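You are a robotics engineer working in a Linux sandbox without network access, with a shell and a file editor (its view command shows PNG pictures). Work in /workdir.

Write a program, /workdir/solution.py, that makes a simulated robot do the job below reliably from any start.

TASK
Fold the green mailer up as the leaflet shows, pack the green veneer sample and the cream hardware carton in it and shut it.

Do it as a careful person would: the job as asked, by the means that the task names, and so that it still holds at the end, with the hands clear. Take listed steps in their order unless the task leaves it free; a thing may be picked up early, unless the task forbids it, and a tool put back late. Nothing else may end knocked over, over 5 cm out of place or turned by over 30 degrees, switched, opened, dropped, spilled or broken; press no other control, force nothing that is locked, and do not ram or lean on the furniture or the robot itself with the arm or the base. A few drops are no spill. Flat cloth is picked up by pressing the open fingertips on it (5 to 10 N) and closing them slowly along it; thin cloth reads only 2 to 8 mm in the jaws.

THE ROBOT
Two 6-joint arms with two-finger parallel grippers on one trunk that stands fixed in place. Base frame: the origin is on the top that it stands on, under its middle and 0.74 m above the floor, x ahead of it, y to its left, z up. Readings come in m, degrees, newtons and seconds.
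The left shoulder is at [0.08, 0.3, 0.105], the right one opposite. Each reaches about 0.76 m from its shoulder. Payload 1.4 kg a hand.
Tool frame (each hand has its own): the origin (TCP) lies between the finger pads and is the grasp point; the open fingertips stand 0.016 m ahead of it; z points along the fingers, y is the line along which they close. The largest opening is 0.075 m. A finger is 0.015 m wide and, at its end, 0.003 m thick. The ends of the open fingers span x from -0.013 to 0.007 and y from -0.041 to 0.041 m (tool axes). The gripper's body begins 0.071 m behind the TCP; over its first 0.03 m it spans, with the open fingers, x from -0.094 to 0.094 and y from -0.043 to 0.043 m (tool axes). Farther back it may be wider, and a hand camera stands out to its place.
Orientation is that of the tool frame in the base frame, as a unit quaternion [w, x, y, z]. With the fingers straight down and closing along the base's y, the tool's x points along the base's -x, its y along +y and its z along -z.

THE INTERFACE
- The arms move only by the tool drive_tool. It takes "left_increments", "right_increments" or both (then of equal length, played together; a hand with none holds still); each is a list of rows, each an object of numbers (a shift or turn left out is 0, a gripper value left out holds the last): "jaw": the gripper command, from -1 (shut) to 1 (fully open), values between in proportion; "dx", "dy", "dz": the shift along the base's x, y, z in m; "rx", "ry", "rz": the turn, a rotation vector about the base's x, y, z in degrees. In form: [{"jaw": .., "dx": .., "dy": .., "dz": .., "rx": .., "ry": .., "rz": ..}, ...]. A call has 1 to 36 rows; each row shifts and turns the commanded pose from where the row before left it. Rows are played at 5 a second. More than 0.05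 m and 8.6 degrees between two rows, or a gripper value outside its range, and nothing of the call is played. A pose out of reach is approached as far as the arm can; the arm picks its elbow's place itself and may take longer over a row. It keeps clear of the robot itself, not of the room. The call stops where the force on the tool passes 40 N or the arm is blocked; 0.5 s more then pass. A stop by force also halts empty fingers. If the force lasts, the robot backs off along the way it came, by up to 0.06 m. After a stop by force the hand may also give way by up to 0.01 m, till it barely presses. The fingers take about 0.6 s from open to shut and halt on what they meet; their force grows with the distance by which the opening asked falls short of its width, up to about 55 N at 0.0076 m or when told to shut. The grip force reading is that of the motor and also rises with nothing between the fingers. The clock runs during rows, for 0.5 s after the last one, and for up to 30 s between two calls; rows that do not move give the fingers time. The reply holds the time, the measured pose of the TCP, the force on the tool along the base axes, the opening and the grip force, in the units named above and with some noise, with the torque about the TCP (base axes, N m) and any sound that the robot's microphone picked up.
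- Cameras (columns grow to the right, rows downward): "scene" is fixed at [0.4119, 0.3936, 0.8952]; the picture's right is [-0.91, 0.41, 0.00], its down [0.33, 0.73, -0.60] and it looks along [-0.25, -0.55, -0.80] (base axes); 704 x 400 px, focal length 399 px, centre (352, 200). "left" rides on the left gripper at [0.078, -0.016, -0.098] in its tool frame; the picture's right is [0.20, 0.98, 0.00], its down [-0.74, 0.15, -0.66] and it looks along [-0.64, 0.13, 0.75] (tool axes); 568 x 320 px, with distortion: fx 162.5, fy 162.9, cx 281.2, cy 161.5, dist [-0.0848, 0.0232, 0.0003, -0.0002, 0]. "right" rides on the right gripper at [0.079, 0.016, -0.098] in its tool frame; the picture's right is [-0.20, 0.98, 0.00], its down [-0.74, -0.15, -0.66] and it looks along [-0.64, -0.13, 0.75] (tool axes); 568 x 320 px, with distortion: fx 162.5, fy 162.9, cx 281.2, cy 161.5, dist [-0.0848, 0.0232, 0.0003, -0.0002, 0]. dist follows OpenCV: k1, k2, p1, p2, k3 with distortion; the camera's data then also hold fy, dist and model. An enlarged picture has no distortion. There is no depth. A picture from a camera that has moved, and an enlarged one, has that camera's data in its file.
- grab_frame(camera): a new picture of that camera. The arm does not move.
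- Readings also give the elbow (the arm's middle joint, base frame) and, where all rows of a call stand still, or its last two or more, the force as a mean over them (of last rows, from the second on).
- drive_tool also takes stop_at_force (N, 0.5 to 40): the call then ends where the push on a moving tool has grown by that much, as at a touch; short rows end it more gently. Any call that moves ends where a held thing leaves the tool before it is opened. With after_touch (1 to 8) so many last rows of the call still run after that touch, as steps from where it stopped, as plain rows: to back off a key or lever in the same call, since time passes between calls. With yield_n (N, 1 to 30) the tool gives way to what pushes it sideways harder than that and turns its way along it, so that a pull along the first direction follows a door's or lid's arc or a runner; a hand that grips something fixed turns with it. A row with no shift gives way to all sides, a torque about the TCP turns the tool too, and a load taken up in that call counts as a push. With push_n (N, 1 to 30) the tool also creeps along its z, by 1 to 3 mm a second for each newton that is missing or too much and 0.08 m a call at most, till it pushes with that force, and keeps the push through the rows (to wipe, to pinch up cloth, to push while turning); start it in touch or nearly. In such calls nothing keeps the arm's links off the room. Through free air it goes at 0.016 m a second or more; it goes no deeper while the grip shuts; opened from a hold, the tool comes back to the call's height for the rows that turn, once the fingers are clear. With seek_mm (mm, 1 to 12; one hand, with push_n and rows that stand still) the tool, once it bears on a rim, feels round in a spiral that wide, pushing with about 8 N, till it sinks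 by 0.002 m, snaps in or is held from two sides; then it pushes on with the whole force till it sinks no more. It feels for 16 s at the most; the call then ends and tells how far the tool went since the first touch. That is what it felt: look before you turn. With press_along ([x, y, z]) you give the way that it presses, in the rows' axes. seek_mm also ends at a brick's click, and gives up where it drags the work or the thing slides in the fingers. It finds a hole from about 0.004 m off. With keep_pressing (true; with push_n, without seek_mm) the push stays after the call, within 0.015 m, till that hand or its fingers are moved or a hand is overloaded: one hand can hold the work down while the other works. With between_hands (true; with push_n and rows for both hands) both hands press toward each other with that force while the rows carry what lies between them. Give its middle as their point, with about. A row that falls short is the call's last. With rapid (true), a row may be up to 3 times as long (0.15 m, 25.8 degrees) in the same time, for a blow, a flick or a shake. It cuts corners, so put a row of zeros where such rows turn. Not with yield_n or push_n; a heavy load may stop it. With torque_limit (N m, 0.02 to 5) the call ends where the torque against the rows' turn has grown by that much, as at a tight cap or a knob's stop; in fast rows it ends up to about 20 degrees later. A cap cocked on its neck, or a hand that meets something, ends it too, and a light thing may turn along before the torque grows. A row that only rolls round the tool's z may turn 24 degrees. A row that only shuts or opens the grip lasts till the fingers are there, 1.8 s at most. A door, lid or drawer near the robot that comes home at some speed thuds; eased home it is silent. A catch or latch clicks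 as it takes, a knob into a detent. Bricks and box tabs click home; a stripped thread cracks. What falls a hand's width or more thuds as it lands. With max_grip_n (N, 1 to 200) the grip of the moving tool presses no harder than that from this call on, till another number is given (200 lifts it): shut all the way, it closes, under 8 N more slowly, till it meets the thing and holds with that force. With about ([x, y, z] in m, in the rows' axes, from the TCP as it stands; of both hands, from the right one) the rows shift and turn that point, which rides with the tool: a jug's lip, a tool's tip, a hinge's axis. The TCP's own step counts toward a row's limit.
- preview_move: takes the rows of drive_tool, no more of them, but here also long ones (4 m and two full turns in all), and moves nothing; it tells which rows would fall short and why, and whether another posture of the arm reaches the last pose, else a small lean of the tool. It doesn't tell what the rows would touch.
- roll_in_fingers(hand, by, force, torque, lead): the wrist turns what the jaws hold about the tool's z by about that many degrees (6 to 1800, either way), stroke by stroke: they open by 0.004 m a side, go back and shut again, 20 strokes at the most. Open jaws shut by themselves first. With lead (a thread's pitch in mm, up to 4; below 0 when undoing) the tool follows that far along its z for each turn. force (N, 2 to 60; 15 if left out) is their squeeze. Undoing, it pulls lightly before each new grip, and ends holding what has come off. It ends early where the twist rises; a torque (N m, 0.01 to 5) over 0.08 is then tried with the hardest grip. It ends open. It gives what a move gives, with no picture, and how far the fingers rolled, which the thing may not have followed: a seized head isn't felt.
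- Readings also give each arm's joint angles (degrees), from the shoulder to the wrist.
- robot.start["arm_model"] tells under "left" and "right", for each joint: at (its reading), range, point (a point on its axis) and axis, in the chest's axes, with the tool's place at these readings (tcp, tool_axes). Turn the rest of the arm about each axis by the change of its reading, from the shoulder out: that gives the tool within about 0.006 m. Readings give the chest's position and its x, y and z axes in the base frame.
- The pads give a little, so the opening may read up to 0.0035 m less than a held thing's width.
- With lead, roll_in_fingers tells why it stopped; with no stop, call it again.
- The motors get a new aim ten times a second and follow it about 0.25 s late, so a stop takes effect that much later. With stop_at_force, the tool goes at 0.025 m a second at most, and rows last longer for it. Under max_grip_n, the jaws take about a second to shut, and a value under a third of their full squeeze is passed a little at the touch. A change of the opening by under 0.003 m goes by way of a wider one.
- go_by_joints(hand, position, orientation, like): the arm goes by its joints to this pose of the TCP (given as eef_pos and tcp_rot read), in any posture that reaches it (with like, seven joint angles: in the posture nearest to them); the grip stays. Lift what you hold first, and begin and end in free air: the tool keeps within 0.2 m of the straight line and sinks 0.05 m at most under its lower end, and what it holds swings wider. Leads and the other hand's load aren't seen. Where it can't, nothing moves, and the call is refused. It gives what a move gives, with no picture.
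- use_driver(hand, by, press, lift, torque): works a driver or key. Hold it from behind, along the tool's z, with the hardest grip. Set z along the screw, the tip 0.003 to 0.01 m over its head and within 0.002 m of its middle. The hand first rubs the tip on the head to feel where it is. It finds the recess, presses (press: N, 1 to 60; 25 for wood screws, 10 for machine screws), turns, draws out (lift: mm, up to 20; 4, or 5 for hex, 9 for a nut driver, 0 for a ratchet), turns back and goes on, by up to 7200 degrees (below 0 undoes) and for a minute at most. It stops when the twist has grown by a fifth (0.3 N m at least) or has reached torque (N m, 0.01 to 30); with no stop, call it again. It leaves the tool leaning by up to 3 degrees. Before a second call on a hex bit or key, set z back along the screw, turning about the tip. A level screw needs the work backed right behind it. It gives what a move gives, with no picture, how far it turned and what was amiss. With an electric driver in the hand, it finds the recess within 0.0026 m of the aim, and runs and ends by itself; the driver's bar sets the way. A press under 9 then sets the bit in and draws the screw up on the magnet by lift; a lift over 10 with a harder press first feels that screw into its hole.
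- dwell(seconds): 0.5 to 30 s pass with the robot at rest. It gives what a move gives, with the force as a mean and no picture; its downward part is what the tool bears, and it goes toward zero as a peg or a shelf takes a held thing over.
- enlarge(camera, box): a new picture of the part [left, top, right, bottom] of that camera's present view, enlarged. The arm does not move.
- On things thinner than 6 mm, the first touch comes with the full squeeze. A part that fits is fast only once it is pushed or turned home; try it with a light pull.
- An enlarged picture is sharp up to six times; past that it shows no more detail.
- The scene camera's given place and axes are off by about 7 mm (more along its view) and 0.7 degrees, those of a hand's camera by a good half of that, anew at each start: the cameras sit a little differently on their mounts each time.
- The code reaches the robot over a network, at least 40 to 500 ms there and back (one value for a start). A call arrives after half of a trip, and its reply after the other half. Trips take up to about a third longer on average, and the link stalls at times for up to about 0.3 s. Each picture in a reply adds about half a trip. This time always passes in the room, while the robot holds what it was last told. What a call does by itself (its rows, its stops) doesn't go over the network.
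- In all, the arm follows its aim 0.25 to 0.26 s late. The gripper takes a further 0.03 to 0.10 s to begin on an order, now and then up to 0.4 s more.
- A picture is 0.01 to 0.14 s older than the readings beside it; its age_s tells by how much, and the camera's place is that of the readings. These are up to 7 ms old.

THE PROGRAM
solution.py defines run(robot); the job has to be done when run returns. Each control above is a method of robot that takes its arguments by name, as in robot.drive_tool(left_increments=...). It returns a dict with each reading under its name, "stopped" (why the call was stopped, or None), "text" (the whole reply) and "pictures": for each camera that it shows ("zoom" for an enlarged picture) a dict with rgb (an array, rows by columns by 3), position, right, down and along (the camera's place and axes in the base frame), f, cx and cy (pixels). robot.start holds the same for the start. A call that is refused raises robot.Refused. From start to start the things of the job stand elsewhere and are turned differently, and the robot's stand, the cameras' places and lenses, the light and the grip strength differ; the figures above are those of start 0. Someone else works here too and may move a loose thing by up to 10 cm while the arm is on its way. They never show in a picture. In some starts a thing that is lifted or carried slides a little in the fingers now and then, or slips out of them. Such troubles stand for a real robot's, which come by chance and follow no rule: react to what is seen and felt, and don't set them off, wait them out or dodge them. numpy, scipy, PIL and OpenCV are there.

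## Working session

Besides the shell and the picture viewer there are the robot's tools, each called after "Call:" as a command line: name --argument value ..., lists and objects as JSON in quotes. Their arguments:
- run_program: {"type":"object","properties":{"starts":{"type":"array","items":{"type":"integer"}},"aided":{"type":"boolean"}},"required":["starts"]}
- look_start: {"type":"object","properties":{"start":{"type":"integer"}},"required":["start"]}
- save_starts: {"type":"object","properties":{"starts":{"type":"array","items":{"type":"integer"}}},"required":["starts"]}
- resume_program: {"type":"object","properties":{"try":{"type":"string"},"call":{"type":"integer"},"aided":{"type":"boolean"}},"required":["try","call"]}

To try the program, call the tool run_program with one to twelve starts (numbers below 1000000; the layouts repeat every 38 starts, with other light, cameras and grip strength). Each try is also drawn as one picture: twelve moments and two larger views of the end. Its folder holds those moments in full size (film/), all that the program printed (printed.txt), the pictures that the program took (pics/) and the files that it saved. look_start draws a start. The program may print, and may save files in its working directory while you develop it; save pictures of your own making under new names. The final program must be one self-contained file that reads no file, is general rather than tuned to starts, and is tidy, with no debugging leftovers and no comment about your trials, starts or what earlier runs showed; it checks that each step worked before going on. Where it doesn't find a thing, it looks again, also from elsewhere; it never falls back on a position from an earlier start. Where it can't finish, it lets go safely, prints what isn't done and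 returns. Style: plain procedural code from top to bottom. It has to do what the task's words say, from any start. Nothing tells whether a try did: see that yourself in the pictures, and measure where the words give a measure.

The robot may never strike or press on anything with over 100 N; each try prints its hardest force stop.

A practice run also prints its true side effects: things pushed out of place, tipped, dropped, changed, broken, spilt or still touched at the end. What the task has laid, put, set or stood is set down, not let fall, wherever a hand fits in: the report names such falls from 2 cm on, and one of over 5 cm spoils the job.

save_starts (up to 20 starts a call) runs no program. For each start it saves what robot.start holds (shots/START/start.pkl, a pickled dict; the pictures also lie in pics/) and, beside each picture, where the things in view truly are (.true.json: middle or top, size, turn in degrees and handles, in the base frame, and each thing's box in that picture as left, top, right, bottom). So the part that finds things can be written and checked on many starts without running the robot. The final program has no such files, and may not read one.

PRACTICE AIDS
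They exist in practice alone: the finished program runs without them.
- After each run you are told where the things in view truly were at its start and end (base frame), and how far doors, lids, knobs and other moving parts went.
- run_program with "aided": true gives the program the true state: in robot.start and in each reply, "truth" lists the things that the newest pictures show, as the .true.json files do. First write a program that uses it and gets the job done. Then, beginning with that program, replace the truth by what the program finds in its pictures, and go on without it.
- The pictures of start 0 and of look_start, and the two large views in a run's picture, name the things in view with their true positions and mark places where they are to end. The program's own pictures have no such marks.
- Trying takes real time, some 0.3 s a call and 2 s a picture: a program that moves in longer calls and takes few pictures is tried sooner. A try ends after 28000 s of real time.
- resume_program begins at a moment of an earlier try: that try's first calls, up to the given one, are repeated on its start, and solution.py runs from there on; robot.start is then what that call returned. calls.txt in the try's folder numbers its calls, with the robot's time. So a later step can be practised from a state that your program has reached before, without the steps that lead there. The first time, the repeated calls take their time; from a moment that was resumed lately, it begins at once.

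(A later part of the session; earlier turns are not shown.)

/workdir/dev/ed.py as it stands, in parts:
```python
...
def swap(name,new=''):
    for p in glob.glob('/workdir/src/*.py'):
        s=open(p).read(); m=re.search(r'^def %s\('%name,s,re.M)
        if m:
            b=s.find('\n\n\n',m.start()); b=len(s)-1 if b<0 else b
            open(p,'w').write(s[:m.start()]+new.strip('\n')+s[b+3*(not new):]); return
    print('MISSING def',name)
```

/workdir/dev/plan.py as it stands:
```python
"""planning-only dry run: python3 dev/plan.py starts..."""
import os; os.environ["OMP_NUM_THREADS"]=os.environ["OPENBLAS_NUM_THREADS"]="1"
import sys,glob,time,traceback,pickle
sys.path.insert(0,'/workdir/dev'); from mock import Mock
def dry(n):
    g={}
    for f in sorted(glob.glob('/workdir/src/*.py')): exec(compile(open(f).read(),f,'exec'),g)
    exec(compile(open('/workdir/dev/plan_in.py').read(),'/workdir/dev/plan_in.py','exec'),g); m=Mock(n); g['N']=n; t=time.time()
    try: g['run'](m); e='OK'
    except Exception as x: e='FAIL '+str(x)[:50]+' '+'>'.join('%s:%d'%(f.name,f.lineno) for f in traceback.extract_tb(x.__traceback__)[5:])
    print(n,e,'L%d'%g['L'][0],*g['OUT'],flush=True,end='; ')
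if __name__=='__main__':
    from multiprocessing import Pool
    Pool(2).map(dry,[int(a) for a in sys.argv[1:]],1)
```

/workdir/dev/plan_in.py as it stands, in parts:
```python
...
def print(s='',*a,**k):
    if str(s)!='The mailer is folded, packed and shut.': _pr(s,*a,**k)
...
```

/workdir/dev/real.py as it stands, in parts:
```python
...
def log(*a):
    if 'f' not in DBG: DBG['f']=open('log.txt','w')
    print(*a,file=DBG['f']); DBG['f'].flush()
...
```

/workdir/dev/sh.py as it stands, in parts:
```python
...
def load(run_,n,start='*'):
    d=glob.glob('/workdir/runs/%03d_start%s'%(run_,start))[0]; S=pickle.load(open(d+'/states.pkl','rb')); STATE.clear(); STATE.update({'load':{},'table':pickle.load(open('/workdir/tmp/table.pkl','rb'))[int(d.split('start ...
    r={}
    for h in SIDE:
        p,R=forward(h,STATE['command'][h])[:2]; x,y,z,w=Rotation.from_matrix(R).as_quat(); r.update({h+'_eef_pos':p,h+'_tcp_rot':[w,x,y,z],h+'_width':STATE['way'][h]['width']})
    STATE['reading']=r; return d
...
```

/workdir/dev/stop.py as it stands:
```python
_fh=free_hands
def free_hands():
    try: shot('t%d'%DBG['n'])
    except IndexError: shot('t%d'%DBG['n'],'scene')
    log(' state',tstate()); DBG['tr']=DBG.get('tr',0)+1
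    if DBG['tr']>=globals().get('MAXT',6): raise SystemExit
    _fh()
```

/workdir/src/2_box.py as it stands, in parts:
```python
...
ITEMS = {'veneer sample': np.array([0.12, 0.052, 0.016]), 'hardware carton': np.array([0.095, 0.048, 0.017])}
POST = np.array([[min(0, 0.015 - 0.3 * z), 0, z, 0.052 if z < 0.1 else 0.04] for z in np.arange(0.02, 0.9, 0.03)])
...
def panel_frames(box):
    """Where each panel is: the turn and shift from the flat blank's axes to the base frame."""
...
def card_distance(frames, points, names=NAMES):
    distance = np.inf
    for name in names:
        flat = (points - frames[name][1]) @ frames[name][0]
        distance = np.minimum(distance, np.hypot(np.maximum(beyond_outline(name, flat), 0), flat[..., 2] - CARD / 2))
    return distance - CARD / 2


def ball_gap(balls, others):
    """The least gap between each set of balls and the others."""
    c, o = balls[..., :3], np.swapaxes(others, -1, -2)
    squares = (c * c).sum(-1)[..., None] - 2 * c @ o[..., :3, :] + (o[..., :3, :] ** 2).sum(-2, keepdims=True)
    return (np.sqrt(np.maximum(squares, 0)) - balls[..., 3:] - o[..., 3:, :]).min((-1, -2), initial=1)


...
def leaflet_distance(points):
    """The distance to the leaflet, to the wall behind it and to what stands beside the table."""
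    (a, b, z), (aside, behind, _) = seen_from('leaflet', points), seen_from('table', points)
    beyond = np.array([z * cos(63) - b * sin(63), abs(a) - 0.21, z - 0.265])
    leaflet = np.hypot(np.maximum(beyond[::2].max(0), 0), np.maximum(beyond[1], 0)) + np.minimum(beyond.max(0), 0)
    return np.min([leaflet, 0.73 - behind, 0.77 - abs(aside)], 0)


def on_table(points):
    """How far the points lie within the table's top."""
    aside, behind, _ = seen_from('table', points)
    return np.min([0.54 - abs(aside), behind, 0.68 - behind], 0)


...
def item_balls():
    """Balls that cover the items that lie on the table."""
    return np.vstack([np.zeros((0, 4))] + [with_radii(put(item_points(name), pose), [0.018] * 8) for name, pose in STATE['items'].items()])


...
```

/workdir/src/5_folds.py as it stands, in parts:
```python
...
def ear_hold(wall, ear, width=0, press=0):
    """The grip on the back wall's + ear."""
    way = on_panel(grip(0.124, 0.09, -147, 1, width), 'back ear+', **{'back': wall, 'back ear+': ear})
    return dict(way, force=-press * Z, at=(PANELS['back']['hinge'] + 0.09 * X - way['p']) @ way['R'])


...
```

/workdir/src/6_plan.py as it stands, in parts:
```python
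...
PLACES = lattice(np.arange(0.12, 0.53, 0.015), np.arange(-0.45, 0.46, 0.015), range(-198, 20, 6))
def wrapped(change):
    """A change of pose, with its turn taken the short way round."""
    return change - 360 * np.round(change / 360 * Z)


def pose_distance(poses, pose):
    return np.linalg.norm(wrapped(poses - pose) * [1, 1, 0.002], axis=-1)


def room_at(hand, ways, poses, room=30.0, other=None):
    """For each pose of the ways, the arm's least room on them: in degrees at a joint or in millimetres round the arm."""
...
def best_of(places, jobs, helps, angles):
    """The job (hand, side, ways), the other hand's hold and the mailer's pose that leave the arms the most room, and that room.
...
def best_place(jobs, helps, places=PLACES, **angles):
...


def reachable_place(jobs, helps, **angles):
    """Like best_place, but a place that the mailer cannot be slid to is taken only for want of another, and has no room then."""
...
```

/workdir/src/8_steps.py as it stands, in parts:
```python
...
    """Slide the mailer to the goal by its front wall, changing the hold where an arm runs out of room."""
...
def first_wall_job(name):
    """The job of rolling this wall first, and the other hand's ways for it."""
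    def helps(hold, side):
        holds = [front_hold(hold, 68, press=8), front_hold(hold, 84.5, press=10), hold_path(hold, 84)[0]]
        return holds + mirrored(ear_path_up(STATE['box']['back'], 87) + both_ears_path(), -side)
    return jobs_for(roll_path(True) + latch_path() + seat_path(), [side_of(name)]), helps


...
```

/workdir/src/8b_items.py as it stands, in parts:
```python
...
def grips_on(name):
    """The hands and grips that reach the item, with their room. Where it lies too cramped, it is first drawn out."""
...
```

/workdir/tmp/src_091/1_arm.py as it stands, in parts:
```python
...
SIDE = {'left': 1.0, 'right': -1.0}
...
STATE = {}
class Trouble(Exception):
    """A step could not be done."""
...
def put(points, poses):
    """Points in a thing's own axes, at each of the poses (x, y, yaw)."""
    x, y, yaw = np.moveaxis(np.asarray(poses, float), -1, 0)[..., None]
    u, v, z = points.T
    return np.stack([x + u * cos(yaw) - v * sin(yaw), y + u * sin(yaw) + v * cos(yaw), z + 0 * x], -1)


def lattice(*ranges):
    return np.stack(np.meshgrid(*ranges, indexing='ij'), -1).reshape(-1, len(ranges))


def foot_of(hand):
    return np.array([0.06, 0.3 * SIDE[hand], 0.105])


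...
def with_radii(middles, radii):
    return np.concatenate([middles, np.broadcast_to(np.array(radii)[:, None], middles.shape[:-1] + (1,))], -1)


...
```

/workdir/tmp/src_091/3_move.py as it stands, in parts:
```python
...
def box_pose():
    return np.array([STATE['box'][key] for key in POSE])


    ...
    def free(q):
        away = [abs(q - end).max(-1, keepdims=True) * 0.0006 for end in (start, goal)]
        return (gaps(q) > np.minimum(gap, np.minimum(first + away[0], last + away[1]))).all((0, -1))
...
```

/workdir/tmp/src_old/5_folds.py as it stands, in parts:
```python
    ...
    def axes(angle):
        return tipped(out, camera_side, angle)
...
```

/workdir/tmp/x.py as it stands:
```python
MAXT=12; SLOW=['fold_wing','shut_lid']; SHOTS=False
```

```bash
cd /workdir && ./ed <<'E'
sub('2',"[89, -19, -108, 12]]","[89, -19, -108, 1]]",
"""    upper = with_radii(np.linspace(places[..., 1, :], places[..., 2, :], 6, axis=-2)[..., :5, :], [0.063, 0.06, 0.055, 0.045, 0.04])
""","""    link = np.linspace(places[..., 1, :], places[..., 2, :], 6, axis=-2)[..., :5, :]
    shoulder = places[..., 1:2, :] + axes[..., 1:2, :] * [[0.03], [-0.03]]
    upper = with_radii(np.concatenate([link, shoulder], -2), [0.063, 0.06, 0.055, 0.045, 0.04, 0.05, 0.05])
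""")
sub('5',"ear_hold(wall + 3, 90, press=8)","ear_hold(wall + 6, 85, press=8)")
swap('best_place','''def best_place(jobs, helps, places=PLACES, **angles):
    """Like best_of, first among the places nearby, then ever farther, and at last between the places."""
    for some, enough in ((places[pose_distance(places, box_pose()) < 0.07], 10), (places[::5], 10), (places, 7)):
        choice = best_of(some, jobs, helps, angles)
        if choice and choice[3] > enough:
            return choice
    workable = np.any([room_at(hand, ways[::4], places) > 0 for hand, _, ways in jobs], 0)
    finer = places[workable, None] + lattice((0, 0.0075), (0, 0.0075), (0, 3))
    choice = best_of(finer.reshape(-1, 3), jobs, helps, angles)
    if not choice:
        raise Trouble('there is no place where both hands reach the mailer')
    return choice
''')
swap('lies_at','''def lies_at(goal, leeway=1):
    return (abs(wrapped(goal - box_pose())) < leeway * np.array([0.008, 0.008, 3])).all()
''')
sub('8',"def bring(goal, last_hold=None):","def bring(goal, last_hold=None, leeway=1):","""    for _ in range(9):
        if lies_at(goal):""","""    for strokes in range(10):
        if lies_at(goal, min(1, leeway + 0.1 * strokes)):""",
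"""    job, hold, goal = reachable_place(jobs, helps, **angles)[:3]
    bring(goal, hold)
""","""    job, hold, goal, room = reachable_place(jobs, helps, **angles)
    bring(goal, hold, 0.3 if 0 < room < 8 else 1)
""")
swap('free_spots','''def item_gaps(name, poses, margin):
    """How far the item, at each pose, lies within the table's edge and beyond a margin round the robot and the other things."""
    corners = put(lattice([-0.5, 0, 0.5], [-0.5, 0.5], [0]) * ITEMS[name], poses)
    others = np.vstack([item_balls(), POST[:1], [[*foot_of(hand)[:2], 0, 0.04 + margin] for hand in SIDE]])
    return np.stack([on_table(corners).min(-1), leaflet_distance(corners).min(-1) - margin,
                     card_distance(panel_frames(STATE['box']), corners).min(-1) - margin,
                     ball_gap(with_radii(corners, [margin] * 6), others)], -1)


def free_spots(name, poses, margin):
    return item_gaps(name, poses, margin).min(-1) > 0
''')
sub('8b',"""        poses = pose + np.vstack([0 * Z, shifts[free_spots(name, pose + np.linspace(0.3 * shifts, shifts, 4), 0.003).all(0)]])
""","""        free = item_gaps(name, pose + np.linspace(0.3 * shifts, shifts, 4), 0.003) > np.minimum(item_gaps(name, pose, 0.003), 0)
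        poses = pose + np.vstack([0 * Z, shifts[free.all((0, 2))]])
""")
E
cat > tmp/q.py <<'E'
exec(open('/workdir/dev/sh.py').read())
for st in (45,6,75,15):
    L=open(f'/workdir/runs/091_start{st}/log.txt').read(); n=int(re.search(r'>#(\d+) roll_first',L)[1]); load(91,n,st)
    for t in '+-':
        t0=time.time()
        try: print(st,t,*reachable_place(*first_wall_job(t))[1:],'%.0fs'%(time.time()-t0))
        except Trouble as e: print(st,t,'none %.0fs'%(time.time()-t0))
load(91,508,27)
def drag(s,a,b): print('drag',a,b); raise SystemExit
grips_on('veneer sample')
E
python3 tmp/q.py & (V=1 timeout 400 python3 dev/plan.py 14 > tmp/plan.txt 2>&1; cut -c1-1500 tmp/plan.txt); wait
```

```text
45 + none 41s
45 - none 1s
6 + ('left', -1, 125) [   0.308   -0.187 -108.   ] 1.2115620298096195 42s
6 - none 2s
75 + ('left', -1, 125) [   0.315   -0.172 -108.   ] 9.839547353718018 42s
75 - none 3s
15 + ('left', -1, 125) [   0.308   -0.18  -108.   ] 5.296123366221581 43s
15 - none 1s
drag [ 0.175  0.401 90.55 ] [ 0.215  0.341 90.55 ]
14 OK L57 plac:l0(26,-37,-63)-85 drag3(-4,6) plac:l0(26,-37,-63)-85 drag3(3,-7) drag3(3,-7) drag3(3,-7) plac:l0(28,-39,-57)-85 back:r3(28,-25,-111)125; 
```

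```bash
cd /workdir && cp tmp/src_090/2_box.py src/2_box.py && ./ed <<'E'
sub('6',"""    workable = np.any([room_at(hand, ways[::4], places) > 0 for hand, _, ways in jobs], 0)
    finer = places[workable, None] + lattice((0, 0.0075), (0, 0.0075), (0, 3))
    choice = best_of(finer.reshape(-1, 3), jobs, helps, angles)
""","""    if choice:
        places = places[pose_distance(places, choice[2]) < 0.06]
    else:
        places = places[np.any([room_at(hand, ways[::4], places) > 0 for hand, _, ways in jobs], 0)]
    choice = best_of((places[:, None] + lattice((0, 0.0075), (0, 0.0075), (0, 3))).reshape(-1, 3), jobs, helps, angles)
""")
E
cat > tmp/q.py <<'E'
exec(open('/workdir/dev/sh.py').read())
for st in (45,6,75,15):
    L=open(f'/workdir/runs/091_start{st}/log.txt').read(); n=int(re.search(r'>#(\d+) roll_first',L)[1]); load(91,n,st)
    for t in '+':
        t0=time.time()
        try: print(st,t,*reachable_place(*first_wall_job(t))[1:],'%.0fs'%(time.time()-t0))
        except Trouble as e: print(st,t,'none %.0fs'%(time.time()-t0))
E
python3 tmp/q.py & (time V=1 timeout 300 python3 dev/plan.py 6 > tmp/plan.txt 2>&1; cut -c1-1500 tmp/plan.txt); wait; cat dev/mock.py | head -30
```

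```text
45 + ('left', -1, 125) [   0.293   -0.187 -111.   ] 3.6216148414235327 8s
6 + ('left', -1, 125) [   0.3    -0.18 -108.  ] 8.358976650944129 7s
75 + ('left', -1, 125) [   0.3     -0.165 -102.   ] 7.896464245240125 7s
15 + ('left', -1, 125) [   0.3    -0.18 -108.  ] 9.867622740511962 7s
6 OK L60 plac:l4(29,-45,-69)-85 plac:l3(29,-40,-60)-85 plac:l4(28,-45,-72)-85 orde:r7(23,-5,-81)100 flap:r7(23,-5,-81)100; 
"""kinematic stand-in: python3 dev/mock.py START [file]"""
import sys,os,pickle,json,numpy as np,time
from scipy.spatial.transform import Rotation as Ro
K={}; exec(open('/workdir/dev/kin.py').read(),K)
class Mock:
    class Refused(Exception): pass
    def __init__(s,n):
        s.start=pickle.load(open(f'/workdir/shots/{n}/start.pkl','rb')); s.start['truth']=json.load(open(f'/workdir/shots/{n}/pics/000_scene.true.json'))['things']
        s.P={h:(np.array(s.start[h+'_eef_pos']),Ro.from_quat(s.start[h+'_tcp_rot'],scalar_first=True).as_matrix()) for h in('left','right')}; s.w={'left':.075,'right':.075}; s.t=0; s.calls=0
    def rep(s,text=''):
        s.calls+=1; r=dict(time=s.t,stopped=None,text=text,truth=s.start['truth'],pictures={})
        for h,(p,R) in s.P.items():
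            r.update({h+'_eef_pos':list(p),h+'_tcp_rot':list(Ro.from_matrix(R).as_quat(scalar_first=True)),h+'_contact_force':[0,0,0],h+'_mean force':[0,0,0],h+'_moment':[0,0,0],h+'_width':s.w[h],h+'_grip_force':0,h+'_joint angles':list(np.insert(K['ik'](h,p,R)[0],2,0))})
        return r
    def go_by_joints(s,hand,position,orientation,like): s.P[hand]=(np.array(position),Ro.from_quat(orientation,scalar_first=True).as_matrix()); return s.rep()
    def dwell(s,seconds): s.t+=seconds; return s.rep()
    def drive_tool(s,**k):
        text=''
        for h in s.P:
            rows=k.get(h+'_increments')
            if rows is None: continue
            assert 1<=len(rows)<=36
            for i,d in enumerate(rows):
                t=np.array([d.get(a,0) for a in('dx','dy','dz')]); w=np.array([d.get(a,0) for a in('rx','ry','rz')])
                if np.linalg.norm(t)>0.05 or np.linalg.norm(w)>8.6: raise s.Refused(f'row too long {t} {w}')
                p,R=s.P[h]; p=p+t; R=Ro.from_rotvec(w,degrees=True).as_matrix()@R; q,m=K['ik'](h,p,R)
                if m<-1: text=f'{h} hand out of reach {np.round(q)}'; break
                s.P[h]=(p,R)
                if 'jaw' in d: s.w[h]=(d['jaw']+1)*.0375
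            s.t+=len(rows)*.2+.5
real	2m31.747s
user	2m8.665s
sys	0m22.322s
```

```bash
cd /workdir && echo "MAXT=12" > tmp/x.py && ./mk dev/real.py dev/stop.py tmp/x.py; rm -rf tmp/src_092; cp -r src tmp/src_092
```

```text
(no output)
```

Call:
run_program --starts '[200,201,202,204,205,206,207,209,213,216,217,227]' --aided true

```text
start 200: the program ran to its end; ended at 1257 s after 452 calls; force stops 0; side effects: none; picture: runs/092_start200/film.png
truly, at the start (base frame, m): green mailer middle [0.251, -0.143, 0.002], turned 79.0 degrees; green veneer sample middle [0.121, -0.561, 0.008], turned -66.0 degrees; green mailer inside top [0.247, -0.142, 0.003], turned 79.0 degrees; cream hardware carton middle [0.072, 0.109, 0.009], turned 37.0 degrees; green mailer left front ear middle [0.312, -0.277, 0.002], turned to -0.0 degrees (shut 90.0, open 0.0); green mailer front wall middle [0.336, -0.159, 0.002], turned to 0.0 degrees (shut 90.0, open 0.0); green mailer left outer wall middle [0.226, -0.269, 0.002], turned to -0.0 degrees (shut 90.0, open 0.0); green mailer left wall top middle [0.22, -0.303, 0.002], turned to 0.0 degrees (shut 90.0, open 0.0); green mailer left inner wall middle [0.214, -0.335, 0.002], turned to 0.0 degrees (shut 90.0, open 0.0); green mailer right front ear middle [0.358, -0.041, 0.002], turned to -0.0 degrees (shut 90.0, open 0.0); green mailer left back ear middle [0.144, -0.244, 0.002], turned to 0.0 degrees (shut 90.0, open 0.0); green mailer right inner wall middle [0.288, 0.05, 0.002], turned to 0.0 degrees (shut 90.0, open 0.0); green mailer back wall middle [0.165, -0.126, 0.002], turned to -0.0 degrees (shut 90.0, open 0.0); green mailer right wall top middle [0.282, 0.017, 0.002], turned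 to 0.0 degrees (shut 90.0, open 0.0); green mailer right outer wall middle [0.276, -0.016, 0.002], turned to -0.0 degrees (shut 90.0, open 0.0); green mailer left lid wing middle [0.06, -0.217, 0.002], turned to 0.0 degrees (shut 90.0, open 0.0)
truly, at the end (base frame, m): green mailer middle [0.24, 0.056, 0.002], turned -93.0 degrees; green mailer left wall top middle [0.245, 0.151, 0.062], turned to 93.3 degrees (shut 90.0, open 0.0); green mailer left outer wall middle [0.245, 0.154, 0.032], turned to 89.6 degrees (shut 90.0, open 0.0); green mailer left lid wing middle [0.245, 0.141, 0.038], turned to 92.8 degrees (shut 90.0, open 0.0); green mailer lid middle [0.241, 0.056, 0.06], turned to 91.3 degrees (shut 90.0, open 0.0); green mailer front wall middle [0.183, 0.058, 0.032], turned to 89.2 degrees (shut 90.0, open 0.0); green mailer tuck flap middle [0.186, 0.058, 0.031], turned to 88.3 degrees (shut 90.0, open 0.0); green mailer right wall top middle [0.236, -0.039, 0.063], turned to 87.6 degrees (shut 90.0, open 0.0); green mailer back wall middle [0.296, 0.053, 0.032], turned to 91.1 degrees (shut 90.0, open 0.0); green mailer right outer wall middle [0.235, -0.043, 0.032], turned to 89.6 degrees (shut 90.0, open 0.0); green mailer right inner wall middle [0.236, -0.036, 0.033], turned to 91.7 degrees (shut 90.0, open 0.0)
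truly, parts that move: green mailer left front ear turns from 90 (shut) to 0 (open) degrees: -0 at the start, -0.1 to 100.4 on the way, 89.5 at the end; green mailer front wall turns from 90 (shut) to 0 (open) degrees: 0 at the start, 0 to 91.2 on the way, 89.2 at the end; green mailer left outer wall turns from 90 (shut) to 0 (open) degrees: -0 at the start, -0 to 91.8 on the way, 89.6 at the end; green mailer left wall top turns from 90 (shut) to 0 (open) degrees: 0 at the start, -0.1 to 98.5 on the way, 93.3 at the end; green mailer left inner wall turns from 90 (shut) to 0 (open) degrees: 0 at the start, -0.1 to 105.6 on the way, 86 at the end; green mailer right front ear turns from 90 (shut) to 0 (open) degrees: -0 at the start, -0.3 to 90.6 on the way, 89.5 at the end; green mailer left back ear turns from 90 (shut) to 0 (open) degrees: 0 at the start, 0 to 95.6 on the way, 89.5 at the end; green mailer right inner wall turns from 90 (shut) to 0 (open) degrees: 0 at the start, -0.3 to 108.2 on the way, 91.7 at the end
The mailer is folded, packed and shut.

start 201: the program ran to its end; ended at 570 s after 229 calls; force stops 1, the hardest at 40 N; side effects: none; picture: runs/092_start201/film.png
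truly, at the start (base frame, m): green mailer middle [0.249, -0.355, 0.002], turned -47.0 degrees; green veneer sample middle [0.239, 0.107, 0.008], turned 3.0 degrees; green mailer inside top [0.252, -0.353, 0.003], turned -47.0 degrees; cream hardware carton middle [0.571, -0.411, 0.009], turned 75.0 degrees; green mailer right front ear middle [0.267, -0.502, 0.002], turned to -0.0 degrees (shut 90.0, open 0.0); green mailer front wall middle [0.185, -0.414, 0.002], turned to 0.0 degrees (shut 90.0, open 0.0); green mailer right wall top middle [0.359, -0.475, 0.002], turned to 0.0 degrees (shut 90.0, open 0.0); green mailer right outer wall middle [0.336, -0.45, 0.002], turned to -0.0 degrees (shut 90.0, open 0.0); green mailer right inner wall middle [0.382, -0.499, 0.002], turned to 0.0 degrees (shut 90.0, open 0.0); green mailer left front ear middle [0.105, -0.326, 0.002], turned to -0.0 degrees (shut 90.0, open 0.0); green mailer right back ear middle [0.393, -0.385, 0.002], turned to 0.0 degrees (shut 90.0, open 0.0); green mailer back wall middle [0.313, -0.296, 0.002], turned to -0.0 degrees (shut 90.0, open 0.0); green mailer left outer wall middle [0.161, -0.261, 0.002], turned to -0.0 degrees (shut 90.0, open 0.0); green mailer left wall top middle [0.138, -0.236, 0.002], turned to 0.0 degrees (shut 90.0, open 0.0); green mailer right lid wing middle [0.45, -0.318, 0.002], turned to 0.0 degrees (shut 90.0, open 0.0); green mailer left lid wing middle [0.301, -0.158, 0.002], turned to 0.0 degrees (shut 90.0, open 0.0)
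truly, at the end (base frame, m): green mailer middle [0.249, -0.355, 0.002], turned -47.0 degrees; green veneer sample middle [0.239, 0.107, 0.008], turned 3.0 degrees; green mailer inside top [0.252, -0.353, 0.003], turned -47.0 degrees; cream hardware carton middle [0.571, -0.411, 0.009], turned 75.0 degrees; green mailer front wall middle [0.185, -0.414, 0.002], turned to 0.0 degrees (shut 90.0, open 0.0); green mailer right front ear middle [0.267, -0.502, 0.002], turned to -0.0 degrees (shut 90.0, open 0.0); green mailer right outer wall middle [0.336, -0.45, 0.002], turned to -0.0 degrees (shut 90.0, open 0.0); green mailer left front ear middle [0.105, -0.326, 0.002], turned to -0.0 degrees (shut 90.0, open 0.0); green mailer right wall top middle [0.359, -0.475, 0.002], turned to 0.0 degrees (shut 90.0, open 0.0); green mailer back wall middle [0.313, -0.296, 0.002], turned to -0.0 degrees (shut 90.0, open 0.0); green mailer left outer wall middle [0.161, -0.261, 0.002], turned to -0.0 degrees (shut 90.0, open 0.0); green mailer right back ear middle [0.393, -0.385, 0.002], turned to 0.0 degrees (shut 90.0, open 0.0); green mailer right inner wall middle [0.382, -0.499, 0.002], turned to 0.0 degrees (shut 90.0, open 0.0); green mailer left back ear middle [0.23, -0.209, 0.002], turned to 0.0 degrees (shut 90.0, open 0.0); green mailer left inner wall middle [0.116, -0.212, 0.002], turned to 0.0 degrees (shut 90.0, open 0.0); green mailer lid middle [0.375, -0.238, 0.002], turned to -0.0 degrees (shut 90.0, open 0.0)
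truly, parts that move: green mailer right front ear turns from 90 (shut) to 0 (open) degrees: -0 at the start, -0 to -0 on the way, -0 at the end; green mailer front wall turns from 90 (shut) to 0 (open) degrees: 0 at the start, 0 to 0 on the way, 0 at the end; green mailer right wall top turns from 90 (shut) to 0 (open) degrees: 0 at the start, 0 to 0 on the way, 0 at the end; green mailer right outer wall turns from 90 (shut) to 0 (open) degrees: -0 at the start, -0 to -0 on the way, -0 at the end; green mailer right inner wall turns from 90 (shut) to 0 (open) degrees: 0 at the start, 0 to 0 on the way, 0 at the end; green mailer left front ear turns from 90 (shut) to 0 (open) degrees: -0 at the start, -0 to -0 on the way, -0 at the end; green mailer right back ear turns from 90 (shut) to 0 (open) degrees: 0 at the start, 0 to 0 on the way, 0 at the end; green mailer back wall turns from 90 (shut) to 0 (open) degrees: -0 at the start, -0 to -0 on the way, -0 at the end
Locate: the veneer sample is not to be found.
Put aside: no hand can slide it.
Put aside: no hand can slide it.
Put aside: no hand can slide it.
Put aside: the veneer sample is not to be found.
Put aside: the left arm finds no free way.
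Put aside: the left arm finds no free way.
Put aside: the left arm finds no free way.
Put aside: the left arm finds no free way.
Raise front wall: the left arm finds no free way.
Raise front wall: the left arm finds no free way.
Raise front wall: the left arm finds no free way.

start 202: the program ran to its end; ended at 1527 s after 631 calls; force stops 1, the hardest at 40 N; side effects: none; picture: runs/092_start202/film.png
truly, at the start (base frame, m): green mailer middle [0.296, -0.371, 0.002], turned -30.0 degrees; green veneer sample middle [0.148, 0.008, 0.008], turned 57.0 degrees; green mailer inside top [0.298, -0.368, 0.003], turned -30.0 degrees; cream hardware carton middle [0.579, -0.592, 0.009], turned 75.0 degrees; green mailer front wall middle [0.252, -0.446, 0.002], turned to 0.0 degrees (shut 90.0, open 0.0); green mailer right front ear middle [0.356, -0.506, 0.002], turned to -0.0 degrees (shut 90.0, open 0.0); leaflet middle [0.448, 0.032, 0.133], turned -39.0 degrees; green mailer left front ear middle [0.149, -0.384, 0.002], turned to -0.0 degrees (shut 90.0, open 0.0); green mailer right outer wall middle [0.407, -0.436, 0.002], turned to -0.0 degrees (shut 90.0, open 0.0); green mailer right wall top middle [0.437, -0.454, 0.002], turned to 0.0 degrees (shut 90.0, open 0.0); green mailer right inner wall middle [0.465, -0.47, 0.002], turned to 0.0 degrees (shut 90.0, open 0.0); green mailer left outer wall middle [0.185, -0.306, 0.002], turned to -0.0 degrees (shut 90.0, open 0.0); green mailer left wall top middle [0.156, -0.289, 0.002], turned to 0.0 degrees (shut 90.0, open 0.0); green mailer left inner wall middle [0.127, -0.272, 0.002], turned to 0.0 degrees (shut 90.0, open 0.0); green mailer back wall middle [0.34, -0.296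, 0.002], turned to -0.0 degrees (shut 90.0, open 0.0); green mailer right back ear middle [0.443, -0.358, 0.002], turned to 0.0 degrees (shut 90.0, open 0.0)
truly, at the end (base frame, m): green mailer middle [0.208, -0.093, 0.002], turned -110.0 degrees; green mailer right wall top middle [0.176, -0.183, 0.063], turned to 85.7 degrees (shut 90.0, open 0.0); green mailer right outer wall middle [0.174, -0.186, 0.032], turned to 89.6 degrees (shut 90.0, open 0.0); green mailer right inner wall middle [0.177, -0.179, 0.033], turned to 93.6 degrees (shut 90.0, open 0.0); green mailer right lid wing middle [0.179, -0.174, 0.038], turned to 92.2 degrees (shut 90.0, open 0.0); green mailer left wall top middle [0.24, -0.003, 0.063], turned to 82.8 degrees (shut 90.0, open 0.0); green mailer lid middle [0.208, -0.093, 0.06], turned to 91.3 degrees (shut 90.0, open 0.0); green mailer back wall middle [0.26, -0.112, 0.032], turned to 91.1 degrees (shut 90.0, open 0.0); leaflet middle [0.433, 0.02, 0.133], turned -34.0 degrees; green mailer left outer wall middle [0.241, 0.0, 0.032], turned to 89.6 degrees (shut 90.0, open 0.0); green mailer left inner wall middle [0.239, -0.007, 0.033], turned to 96.4 degrees (shut 90.0, open 0.0); green mailer left lid wing middle [0.237, -0.012, 0.038], turned to 91.9 degrees (shut 90.0, open 0.0); green mailer tuck flap middle [0.157, -0.075, 0.031], turned to 88.3 degrees (shut 90.0, open 0.0); green mailer front wall middle [0.154, -0.074, 0.032], turned to 89.2 degrees (shut 90.0, open 0.0)
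truly, parts that move: green mailer front wall turns from 90 (shut) to 0 (open) degrees: 0 at the start, 0 to 91.2 on the way, 89.2 at the end; green mailer right front ear turns from 90 (shut) to 0 (open) degrees: -0 at the start, -0 to 107 on the way, 89.5 at the end; green mailer left front ear turns from 90 (shut) to 0 (open) degrees: -0 at the start, -6.4 to 89.5 on the way, 89.5 at the end; green mailer right outer wall turns from 90 (shut) to 0 (open) degrees: -0 at the start, -0 to 91.9 on the way, 89.6 at the end; green mailer right wall top turns from 90 (shut) to 0 (open) degrees: 0 at the start, -0.5 to 98 on the way, 85.7 at the end; green mailer right inner wall turns from 90 (shut) to 0 (open) degrees: 0 at the start, -0.3 to 107.4 on the way, 93.6 at the end; green mailer left outer wall turns from 90 (shut) to 0 (open) degrees: -0 at the start, -0 to 89.9 on the way, 89.6 at the end; green mailer left wall top turns from 90 (shut) to 0 (open) degrees: 0 at the start, -0.1 to 83.7 on the way, 82.8 at the end
Put in: a move was cut short.
The mailer is folded, packed and shut.

start 204: the program did not end by itself; ended at 333 s after 132 calls; force stops 0; side effects: none; picture: runs/092_start204/film.png
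truly, at the start (base frame, m): green mailer middle [0.178, -0.039, 0.002], turned 23.0 degrees; green veneer sample middle [0.149, 0.438, 0.008], turned 139.0 degrees; green mailer inside top [0.176, -0.035, 0.003], turned 23.0 degrees; cream hardware carton middle [0.173, -0.382, 0.009], turned 143.0 degrees; green mailer right front ear middle [0.322, -0.072, 0.002], turned to -0.0 degrees (shut 90.0, open 0.0); green mailer front wall middle [0.211, -0.119, 0.002], turned to 0.0 degrees (shut 90.0, open 0.0); green mailer right outer wall middle [0.297, 0.011, 0.002], turned to -0.0 degrees (shut 90.0, open 0.0); green mailer left front ear middle [0.1, -0.164, 0.002], turned to -0.0 degrees (shut 90.0, open 0.0); green mailer right wall top middle [0.328, 0.024, 0.002], turned to 0.0 degrees (shut 90.0, open 0.0); green mailer right inner wall middle [0.359, 0.036, 0.002], turned to 0.0 degrees (shut 90.0, open 0.0); green mailer tuck flap middle [0.08, 0.196, 0.002], turned to -0.0 degrees (shut 90.0, open 0.0); leaflet middle [0.519, 0.05, 0.133], turned -90.0 degrees; green mailer right lid wing middle [0.213, 0.163, 0.002], turned to 0.0 degrees (shut 90.0, open 0.0); green mailer left outer wall middle [0.059, -0.089, 0.002], turned to -0.0 degrees (shut 90.0, open 0.0); green mailer lid middle [0.112, 0.12, 0.002], turned to -0.0 degrees (shut 90.0, open 0.0); green mailer left wall top middle [0.028, -0.102, 0.002], turned to 0.0 degrees (shut 90.0, open 0.0)
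truly, at the end (base frame, m): green mailer middle [0.158, 0.028, 0.002], turned 23.0 degrees; green veneer sample middle [0.149, 0.438, 0.008], turned 139.0 degrees; green mailer inside top [0.157, 0.032, 0.003], turned 23.0 degrees; cream hardware carton middle [0.511, -0.274, 0.009], turned 90.0 degrees; green mailer right back ear middle [0.235, 0.155, 0.002], turned to 0.3 degrees (shut 90.0, open 0.0); green mailer right lid wing middle [0.19, 0.231, 0.002], turned to 0.2 degrees (shut 90.0, open 0.0); green mailer right outer wall middle [0.277, 0.08, 0.002], turned to 0.4 degrees (shut 90.0, open 0.0); green mailer right wall top middle [0.308, 0.093, 0.002], turned to -0.1 degrees (shut 90.0, open 0.0); green mailer back wall middle [0.124, 0.108, 0.002], turned to 0.0 degrees (shut 90.0, open 0.0); green mailer right inner wall middle [0.339, 0.106, 0.002], turned to -0.1 degrees (shut 90.0, open 0.0); green mailer lid middle [0.09, 0.187, 0.002], turned to 0.3 degrees (shut 90.0, open 0.0); green mailer right front ear middle [0.296, 0.012, 0.027], turned to -0.3 degrees (shut 90.0, open 0.0); green mailer front wall middle [0.186, -0.036, 0.028], turned to 62.4 degrees (shut 90.0, open 0.0); green mailer tuck flap middle [0.058, 0.262, 0.002], turned to -0.0 degrees (shut 90.0, open 0.0); green mailer left back ear middle [0.014, 0.059, 0.002], turned to 0.3 degrees (shut 90.0, open 0.0); green mailer left lid wing middle [-0.011, 0.144, 0.002], turned to 0.2 degrees (shut 90.0, open 0.0)
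truly, parts that move: green mailer right front ear turns from 90 (shut) to 0 (open) degrees: -0 at the start, -0.3 to -0 on the way, -0.3 at the end; green mailer front wall turns from 90 (shut) to 0 (open) degrees: 0 at the start, 0 to 84.9 on the way, 62.4 at the end; green mailer right outer wall turns from 90 (shut) to 0 (open) degrees: -0 at the start, -0 to 0.4 on the way, 0.4 at the end; green mailer left front ear turns from 90 (shut) to 0 (open) degrees: -0 at the start, -0.3 to -0 on the way, -0.3 at the end; green mailer right wall top turns from 90 (shut) to 0 (open) degrees: 0 at the start, -0.1 to 0 on the way, -0.1 at the end; green mailer right inner wall turns from 90 (shut) to 0 (open) degrees: 0 at the start, -0.1 to 0 on the way, -0.1 at the end; green mailer tuck flap turns from 90 (shut) to 0 (open) degrees: -0 at the start, -0 to -0 on the way, -0 at the end; green mailer right lid wing turns from 90 (shut) to 0 (open) degrees: 0 at the start, 0 to 0.2 on the way, 0.2 at the end

start 205: the program did not end by itself; ended at 244 s after 90 calls; force stops 0; side effects: none; picture: runs/092_start205/film.png
truly, at the start (base frame, m): green mailer middle [0.238, -0.322, 0.002], turned -41.0 degrees; green veneer sample middle [0.117, -0.025, 0.008], turned 31.0 degrees; cream hardware carton middle [0.532, -0.378, 0.009], turned 154.0 degrees; green mailer right back ear middle [0.385, -0.336, 0.002], turned to 0.0 degrees (shut 90.0, open 0.0); green mailer right lid wing middle [0.434, -0.263, 0.002], turned to 0.0 degrees (shut 90.0, open 0.0); green mailer back wall middle [0.295, -0.256, 0.002], turned to -0.0 degrees (shut 90.0, open 0.0); green mailer lid middle [0.35, -0.192, 0.002], turned to -0.0 degrees (shut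 90.0, open 0.0); green mailer right outer wall middle [0.336, -0.407, 0.002], turned to -0.0 degrees (shut 90.0, open 0.0); green mailer right wall top middle [0.361, -0.429, 0.002], turned to 0.0 degrees (shut 90.0, open 0.0); green mailer right inner wall middle [0.387, -0.45, 0.002], turned to 0.0 degrees (shut 90.0, open 0.0); green mailer tuck flap middle [0.404, -0.13, 0.002], turned to -0.0 degrees (shut 90.0, open 0.0); green mailer right front ear middle [0.273, -0.466, 0.002], turned to -0.0 degrees (shut 90.0, open 0.0); green mailer left lid wing middle [0.268, -0.12, 0.002], turned to 0.0 degrees (shut 90.0, open 0.0); green mailer left back ear middle [0.203, -0.179, 0.002], turned to 0.0 degrees (shut 90.0, open 0.0); green mailer front wall middle [0.181, -0.388, 0.002], turned to 0.0 degrees (shut 90.0, open 0.0); green mailer left outer wall middle [0.14, -0.238, 0.002], turned to -0.0 degrees (shut 90.0, open 0.0)
truly, at the end (base frame, m): green mailer middle [0.312, -0.366, 0.002], turned -39.0 degrees; green veneer sample middle [0.207, 0.306, 0.008], turned -89.0 degrees; green mailer inside top [0.314, -0.363, 0.003], turned -39.0 degrees; cream hardware carton middle [0.631, -0.355, 0.009], turned -180.0 degrees; green mailer front wall middle [0.266, -0.422, 0.028], turned to 59.7 degrees (shut 90.0, open 0.0); green mailer left front ear middle [0.174, -0.346, 0.027], turned to -0.1 degrees (shut 90.0, open 0.0); green mailer right front ear middle [0.36, -0.497, 0.027], turned to -0.2 degrees (shut 90.0, open 0.0); green mailer left outer wall middle [0.212, -0.285, 0.002], turned to 0.4 degrees (shut 90.0, open 0.0); green mailer right outer wall middle [0.412, -0.448, 0.002], turned to 0.4 degrees (shut 90.0, open 0.0); green mailer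 left wall top middle [0.186, -0.263, 0.002], turned to -0.1 degrees (shut 90.0, open 0.0); green mailer right wall top middle [0.438, -0.469, 0.002], turned to -0.1 degrees (shut 90.0, open 0.0); green mailer back wall middle [0.367, -0.299, 0.002], turned to 0.0 degrees (shut 90.0, open 0.0); green mailer left inner wall middle [0.16, -0.242, 0.002], turned to 0.0 degrees (shut 90.0, open 0.0); green mailer right inner wall middle [0.464, -0.49, 0.002], turned to -0.0 degrees (shut 90.0, open 0.0); green mailer left back ear middle [0.273, -0.224, 0.002], turned to 0.4 degrees (shut 90.0, open 0.0); green mailer right back ear middle [0.459, -0.376, 0.002], turned to 0.2 degrees (shut 90.0, open 0.0)
truly, parts that move: green mailer right back ear turns from 90 (shut) to 0 (open) degrees: 0 at the start, 0 to 0.2 on the way, 0.2 at the end; green mailer right lid wing turns from 90 (shut) to 0 (open) degrees: 0 at the start, 0 to 0.1 on the way, 0.1 at the end; green mailer back wall turns from 90 (shut) to 0 (open) degrees: -0 at the start, -0 to 0.8 on the way, 0 at the end; green mailer lid turns from 90 (shut) to 0 (open) degrees: -0 at the start, -0 to -0 on the way, -0 at the end; green mailer right outer wall turns from 90 (shut) to 0 (open) degrees: -0 at the start, -0 to 0.4 on the way, 0.4 at the end; green mailer right wall top turns from 90 (shut) to 0 (open) degrees: 0 at the start, -0.1 to 0 on the way, -0.1 at the end; green mailer right inner wall turns from 90 (shut) to 0 (open) degrees: 0 at the start, 0 to 0 on the way, -0 at the end; green mailer tuck flap turns from 90 (shut) to 0 (open) degrees: -0 at the start, -0 to -0 on the way, 0 at the end

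start 206: the program ran to its end; ended at 434 s after 166 calls; force stops 0; side effects: none; picture: runs/092_start206/film.png
truly, at the start (base frame, m): green mailer middle [0.222, -0.151, 0.002], turned 102.0 degrees; green veneer sample middle [0.04, -0.478, 0.008], turned 167.0 degrees; green mailer inside top [0.218, -0.152, 0.003], turned 102.0 degrees; cream hardware carton middle [0.016, 0.163, 0.009], turned -76.0 degrees; green mailer left front ear middle [0.33, -0.251, 0.002], turned to -0.0 degrees (shut 90.0, open 0.0); green mailer left inner wall middle [0.262, -0.343, 0.002], turned to 0.0 degrees (shut 90.0, open 0.0); green mailer left wall top middle [0.255, -0.311, 0.002], turned to 0.0 degrees (shut 90.0, open 0.0); green mailer left outer wall middle [0.248, -0.278, 0.002], turned to -0.0 degrees (shut 90.0, open 0.0); green mailer front wall middle [0.307, -0.134, 0.002], turned to 0.0 degrees (shut 90.0, open 0.0); green mailer left back ear middle [0.163, -0.286, 0.002], turned to 0.0 degrees (shut 90.0, open 0.0); green mailer back wall middle [0.137, -0.169, 0.002], turned to -0.0 degrees (shut 90.0, open 0.0); green mailer right front ear middle [0.281, -0.017, 0.002], turned to -0.0 degrees (shut 90.0, open 0.0); green mailer right inner wall middle [0.182, 0.041, 0.002], turned to 0.0 degrees (shut 90.0, open 0.0); green mailer left lid wing middle [0.075, -0.294, 0.002], turned to 0.0 degrees (shut 90.0, open 0.0); green mailer right outer wall middle [0.196, -0.025, 0.002], turned to -0.0 degrees (shut 90.0, open 0.0); green mailer right wall top middle [0.189, 0.008, 0.002], turned to 0.0 degrees (shut 90.0, open 0.0)
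truly, at the end (base frame, m): green mailer middle [0.186, -0.153, 0.002], turned 105.0 degrees; green veneer sample middle [0.04, -0.478, 0.008], turned 167.0 degrees; green mailer inside top [0.182, -0.154, 0.003], turned 105.0 degrees; cream hardware carton middle [-0.13, 0.323, 0.009], turned 91.0 degrees; green mailer left inner wall middle [0.235, -0.343, 0.002], turned to 0.0 degrees (shut 90.0, open 0.0); green mailer left wall top middle [0.227, -0.311, 0.002], turned to 0.0 degrees (shut 90.0, open 0.0); green mailer left outer wall middle [0.218, -0.278, 0.002], turned to 0.0 degrees (shut 90.0, open 0.0); green mailer left back ear middle [0.133, -0.291, 0.002], turned to 0.1 degrees (shut 90.0, open 0.0); green mailer left front ear middle [0.299, -0.248, 0.004], turned to 0.0 degrees (shut 90.0, open 0.0); green mailer left lid wing middle [0.046, -0.303, 0.002], turned to 0.1 degrees (shut 90.0, open 0.0); green mailer back wall middle [0.102, -0.175, 0.002], turned to -0.0 degrees (shut 90.0, open 0.0); green mailer front wall middle [0.27, -0.131, 0.004], turned to 4.7 degrees (shut 90.0, open 0.0); green mailer lid middle [0.019, -0.197, 0.002], turned to 0.0 degrees (shut 90.0, open 0.0); green mailer tuck flap middle [-0.06, -0.217, 0.002], turned to 0.0 degrees (shut 90.0, open 0.0); green mailer right back ear middle [0.073, -0.059, 0.002], turned to 0.1 degrees (shut 90.0, open 0.0); green mailer right outer wall middle [0.153, -0.028, 0.002], turned to 0.0 degrees (shut 90.0, open 0.0)
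truly, parts that move: green mailer left front ear turns from 90 (shut) to 0 (open) degrees: -0 at the start, -0 to -0 on the way, 0 at the end; green mailer left inner wall turns from 90 (shut) to 0 (open) degrees: 0 at the start, 0 to 0 on the way, 0 at the end; green mailer left wall top turns from 90 (shut) to 0 (open) degrees: 0 at the start, 0 to 0 on the way, 0 at the end; green mailer left outer wall turns from 90 (shut) to 0 (open) degrees: -0 at the start, -0 to 0.4 on the way, 0 at the end; green mailer front wall turns from 90 (shut) to 0 (open) degrees: 0 at the start, 0 to 5.3 on the way, 4.7 at the end; green mailer left back ear turns from 90 (shut) to 0 (open) degrees: 0 at the start, 0 to 0.1 on the way, 0.1 at the end; green mailer back wall turns from 90 (shut) to 0 (open) degrees: -0 at the start, -0.1 to -0 on the way, -0 at the end; green mailer right front ear turns from 90 (shut) to 0 (open) degrees: -0 at the start, -0 to -0 on the way, 0 at the end
Stopped because the front panel is not folded: the mailer is not folded up or packed or shut.

start 207: the program ran to its end; ended at 1138 s after 431 calls; force stops 0; side effects: none; picture: runs/092_start207/film.png
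truly, at the start (base frame, m): green mailer middle [0.301, 0.198, 0.002], turned 56.0 degrees; green veneer sample middle [0.368, -0.073, 0.008], turned 56.0 degrees; green mailer inside top [0.298, 0.2, 0.003], turned 56.0 degrees; cream hardware carton middle [0.021, 0.551, 0.009], turned -160.0 degrees; green mailer right outer wall middle [0.373, 0.305, 0.002], turned to -0.0 degrees (shut 90.0, open 0.0); green mailer right wall top middle [0.392, 0.333, 0.002], turned to 0.0 degrees (shut 90.0, open 0.0); green mailer right front ear middle [0.439, 0.25, 0.002], turned to -0.0 degrees (shut 90.0, open 0.0); green mailer right inner wall middle [0.41, 0.361, 0.002], turned to 0.0 degrees (shut 90.0, open 0.0); green mailer right back ear middle [0.297, 0.345, 0.002], turned to 0.0 degrees (shut 90.0, open 0.0); green mailer front wall middle [0.373, 0.149, 0.002], turned to 0.0 degrees (shut 90.0, open 0.0); green mailer back wall middle [0.229, 0.246, 0.002], turned to -0.0 degrees (shut 90.0, open 0.0); green mailer right lid wing middle [0.218, 0.385, 0.002], turned to 0.0 degrees (shut 90.0, open 0.0); green mailer lid middle [0.158, 0.293, 0.002], turned to -0.0 degrees (shut 90.0, open 0.0); green mailer left front ear middle [0.306, 0.05, 0.002], turned to -0.0 degrees (shut 90.0, open 0.0); green mailer left outer wall middle [0.23, 0.09, 0.002], turned to -0.0 degrees (shut 90.0, open 0.0); green mailer left back ear middle [0.163, 0.145, 0.002], turned to 0.0 degrees (shut 90.0, open 0.0)
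truly, at the end (base frame, m): green mailer middle [0.299, 0.036, 0.002], turned -99.0 degrees; green mailer right wall top middle [0.284, -0.058, 0.062], turned to 93.8 degrees (shut 90.0, open 0.0); green mailer right outer wall middle [0.283, -0.061, 0.032], turned to 89.6 degrees (shut 90.0, open 0.0); green mailer right inner wall middle [0.284, -0.054, 0.032], turned to 85.5 degrees (shut 90.0, open 0.0); green mailer right lid wing middle [0.286, -0.049, 0.038], turned to 92.9 degrees (shut 90.0, open 0.0); green mailer left wall top middle [0.314, 0.13, 0.063], turned to 88.5 degrees (shut 90.0, open 0.0); green mailer left front ear middle [0.282, 0.135, 0.031], turned to 89.5 degrees (shut 90.0, open 0.0); green mailer left outer wall middle [0.314, 0.134, 0.032], turned to 89.6 degrees (shut 90.0, open 0.0); green mailer left inner wall middle [0.313, 0.127, 0.033], turned to 90.8 degrees (shut 90.0, open 0.0); green mailer left lid wing middle [0.313, 0.121, 0.038], turned to 92.6 degrees (shut 90.0, open 0.0); leaflet middle [-0.142, 0.277, 0.133], turned 91.0 degrees; green mailer lid middle [0.299, 0.036, 0.06], turned to 91.7 degrees (shut 90.0, open 0.0); green mailer front wall middle [0.243, 0.045, 0.032], turned to 89.5 degrees (shut 90.0, open 0.0); green mailer tuck flap middle [0.246, 0.045, 0.031], turned to 87.9 degrees (shut 90.0, open 0.0); green mailer back wall middle [0.354, 0.028, 0.032], turned to 90.8 degrees (shut 90.0, open 0.0)
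truly, parts that move: green mailer right outer wall turns from 90 (shut) to 0 (open) degrees: -0 at the start, -0 to 91.3 on the way, 89.6 at the end; green mailer right wall top turns from 90 (shut) to 0 (open) degrees: 0 at the start, -0.1 to 98.2 on the way, 93.8 at the end; green mailer right front ear turns from 90 (shut) to 0 (open) degrees: -0 at the start, -0 to 98.2 on the way, 89.5 at the end; green mailer right inner wall turns from 90 (shut) to 0 (open) degrees: 0 at the start, -0.1 to 105.7 on the way, 85.5 at the end; green mailer right back ear turns from 90 (shut) to 0 (open) degrees: 0 at the start, 0 to 94.8 on the way, 89.5 at the end; green mailer front wall turns from 90 (shut) to 0 (open) degrees: 0 at the start, 0 to 91.2 on the way, 89.5 at the end; green mailer back wall turns from 90 (shut) to 0 (open) degrees: -0 at the start, -0.1 to 91.3 on the way, 90.8 at the end; green mailer right lid wing turns from 90 (shut) to 0 (open) degrees: 0 at the start, 0 to 172 on the way, 92.9 at the end
The mailer is folded, packed and shut.

start 209: the program did not end by itself; ended at 825 s after 312 calls; force stops 0; side effects: sample box front is still touched; picture: runs/092_start209/film.png
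truly, at the start (base frame, m): green mailer middle [0.196, 0.212, 0.002], turned 97.0 degrees; green veneer sample middle [0.142, -0.175, 0.008], turned -59.0 degrees; green mailer inside top [0.192, 0.212, 0.003], turned 97.0 degrees; cream hardware carton middle [0.019, 0.497, 0.009], turned 141.0 degrees; green mailer front wall middle [0.282, 0.223, 0.002], turned to 0.0 degrees (shut 90.0, open 0.0); green mailer right front ear middle [0.266, 0.342, 0.002], turned to -0.0 degrees (shut 90.0, open 0.0); green mailer left front ear middle [0.295, 0.103, 0.002], turned to -0.0 degrees (shut 90.0, open 0.0); green mailer right outer wall middle [0.18, 0.34, 0.002], turned to -0.0 degrees (shut 90.0, open 0.0); green mailer right wall top middle [0.176, 0.374, 0.002], turned to 0.0 degrees (shut 90.0, open 0.0); green mailer right inner wall middle [0.172, 0.407, 0.002], turned to 0.0 degrees (shut 90.0, open 0.0); green mailer left outer wall middle [0.211, 0.084, 0.002], turned to -0.0 degrees (shut 90.0, open 0.0); green mailer right back ear middle [0.096, 0.321, 0.002], turned to 0.0 degrees (shut 90.0, open 0.0); green mailer back wall middle [0.109, 0.202, 0.002], turned to -0.0 degrees (shut 90.0, open 0.0); green mailer left wall top middle [0.215, 0.05, 0.002], turned to 0.0 degrees (shut 90.0, open 0.0); green mailer left inner wall middle [0.219, 0.017, 0.002], turned to 0.0 degrees (shut 90.0, open 0.0); green mailer left back ear middle [0.125, 0.083, 0.002], turned to 0.0 degrees (shut 90.0, open 0.0)
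truly, at the end (base frame, m): green mailer middle [0.234, 0.081, 0.002], turned -61.0 degrees; green veneer sample middle [0.242, -0.24, 0.008], turned 0.0 degrees; green mailer inside top [0.237, 0.083, 0.003], turned -61.0 degrees; cream hardware carton middle [0.019, 0.497, 0.009], turned 141.0 degrees; green mailer front wall middle [0.169, 0.045, 0.026], turned to 54.3 degrees (shut 90.0, open 0.0); green mailer left front ear middle [0.138, 0.144, 0.039], turned to 76.1 degrees (shut 90.0, open 0.0); green mailer left outer wall middle [0.177, 0.183, 0.027], turned to 54.4 degrees (shut 90.0, open 0.0); green mailer left wall top middle [0.168, 0.2, 0.054], turned to 1.3 degrees (shut 90.0, open 0.0); green mailer left inner wall middle [0.159, 0.216, 0.082], turned to 1.1 degrees (shut 90.0, open 0.0); green mailer right front ear middle [0.235, -0.032, 0.04], turned to 79.6 degrees (shut 90.0, open 0.0); green mailer left back ear middle [0.238, 0.203, 0.038], turned to 67.3 degrees (shut 90.0, open 0.0); green mailer back wall middle [0.303, 0.12, 0.022], turned to 41.3 degrees (shut 90.0, open 0.0); green mailer right inner wall middle [0.306, -0.05, 0.085], turned to 1.2 degrees (shut 90.0, open 0.0); green mailer right outer wall middle [0.289, -0.019, 0.027], turned to 57.1 degrees (shut 90.0, open 0.0); green mailer right wall top middle [0.298, -0.035, 0.056], turned to 1.4 degrees (shut 90.0, open 0.0); green mailer right back ear middle [0.339, 0.021, 0.038], turned to 68.6 degrees (shut 90.0, open 0.0)
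truly, parts that move: green mailer front wall turns from 90 (shut) to 0 (open) degrees: 0 at the start, 0 to 90.1 on the way, 54.3 at the end; green mailer right front ear turns from 90 (shut) to 0 (open) degrees: -0 at the start, -0.2 to 79.7 on the way, 79.6 at the end; green mailer left front ear turns from 90 (shut) to 0 (open) degrees: -0 at the start, -1.3 to 76.2 on the way, 76.1 at the end; green mailer right outer wall turns from 90 (shut) to 0 (open) degrees: -0 at the start, -0 to 57.1 on the way, 57.1 at the end; green mailer right wall top turns from 90 (shut) to 0 (open) degrees: 0 at the start, -0.2 to 10.2 on the way, 1.4 at the end; green mailer right inner wall turns from 90 (shut) to 0 (open) degrees: 0 at the start, -0.1 to 9.3 on the way, 1.2 at the end; green mailer left outer wall turns from 90 (shut) to 0 (open) degrees: -0 at the start, -0 to 55.9 on the way, 54.4 at the end; green mailer right back ear turns from 90 (shut) to 0 (open) degrees: 0 at the start, 0 to 68.6 on the way, 68.6 at the end
Raise front wall: a move was cut short.

start 213: the program ran to its end; ended at 1378 s after 532 calls; force stops 0; side effects: none; picture: runs/092_start213/film.png
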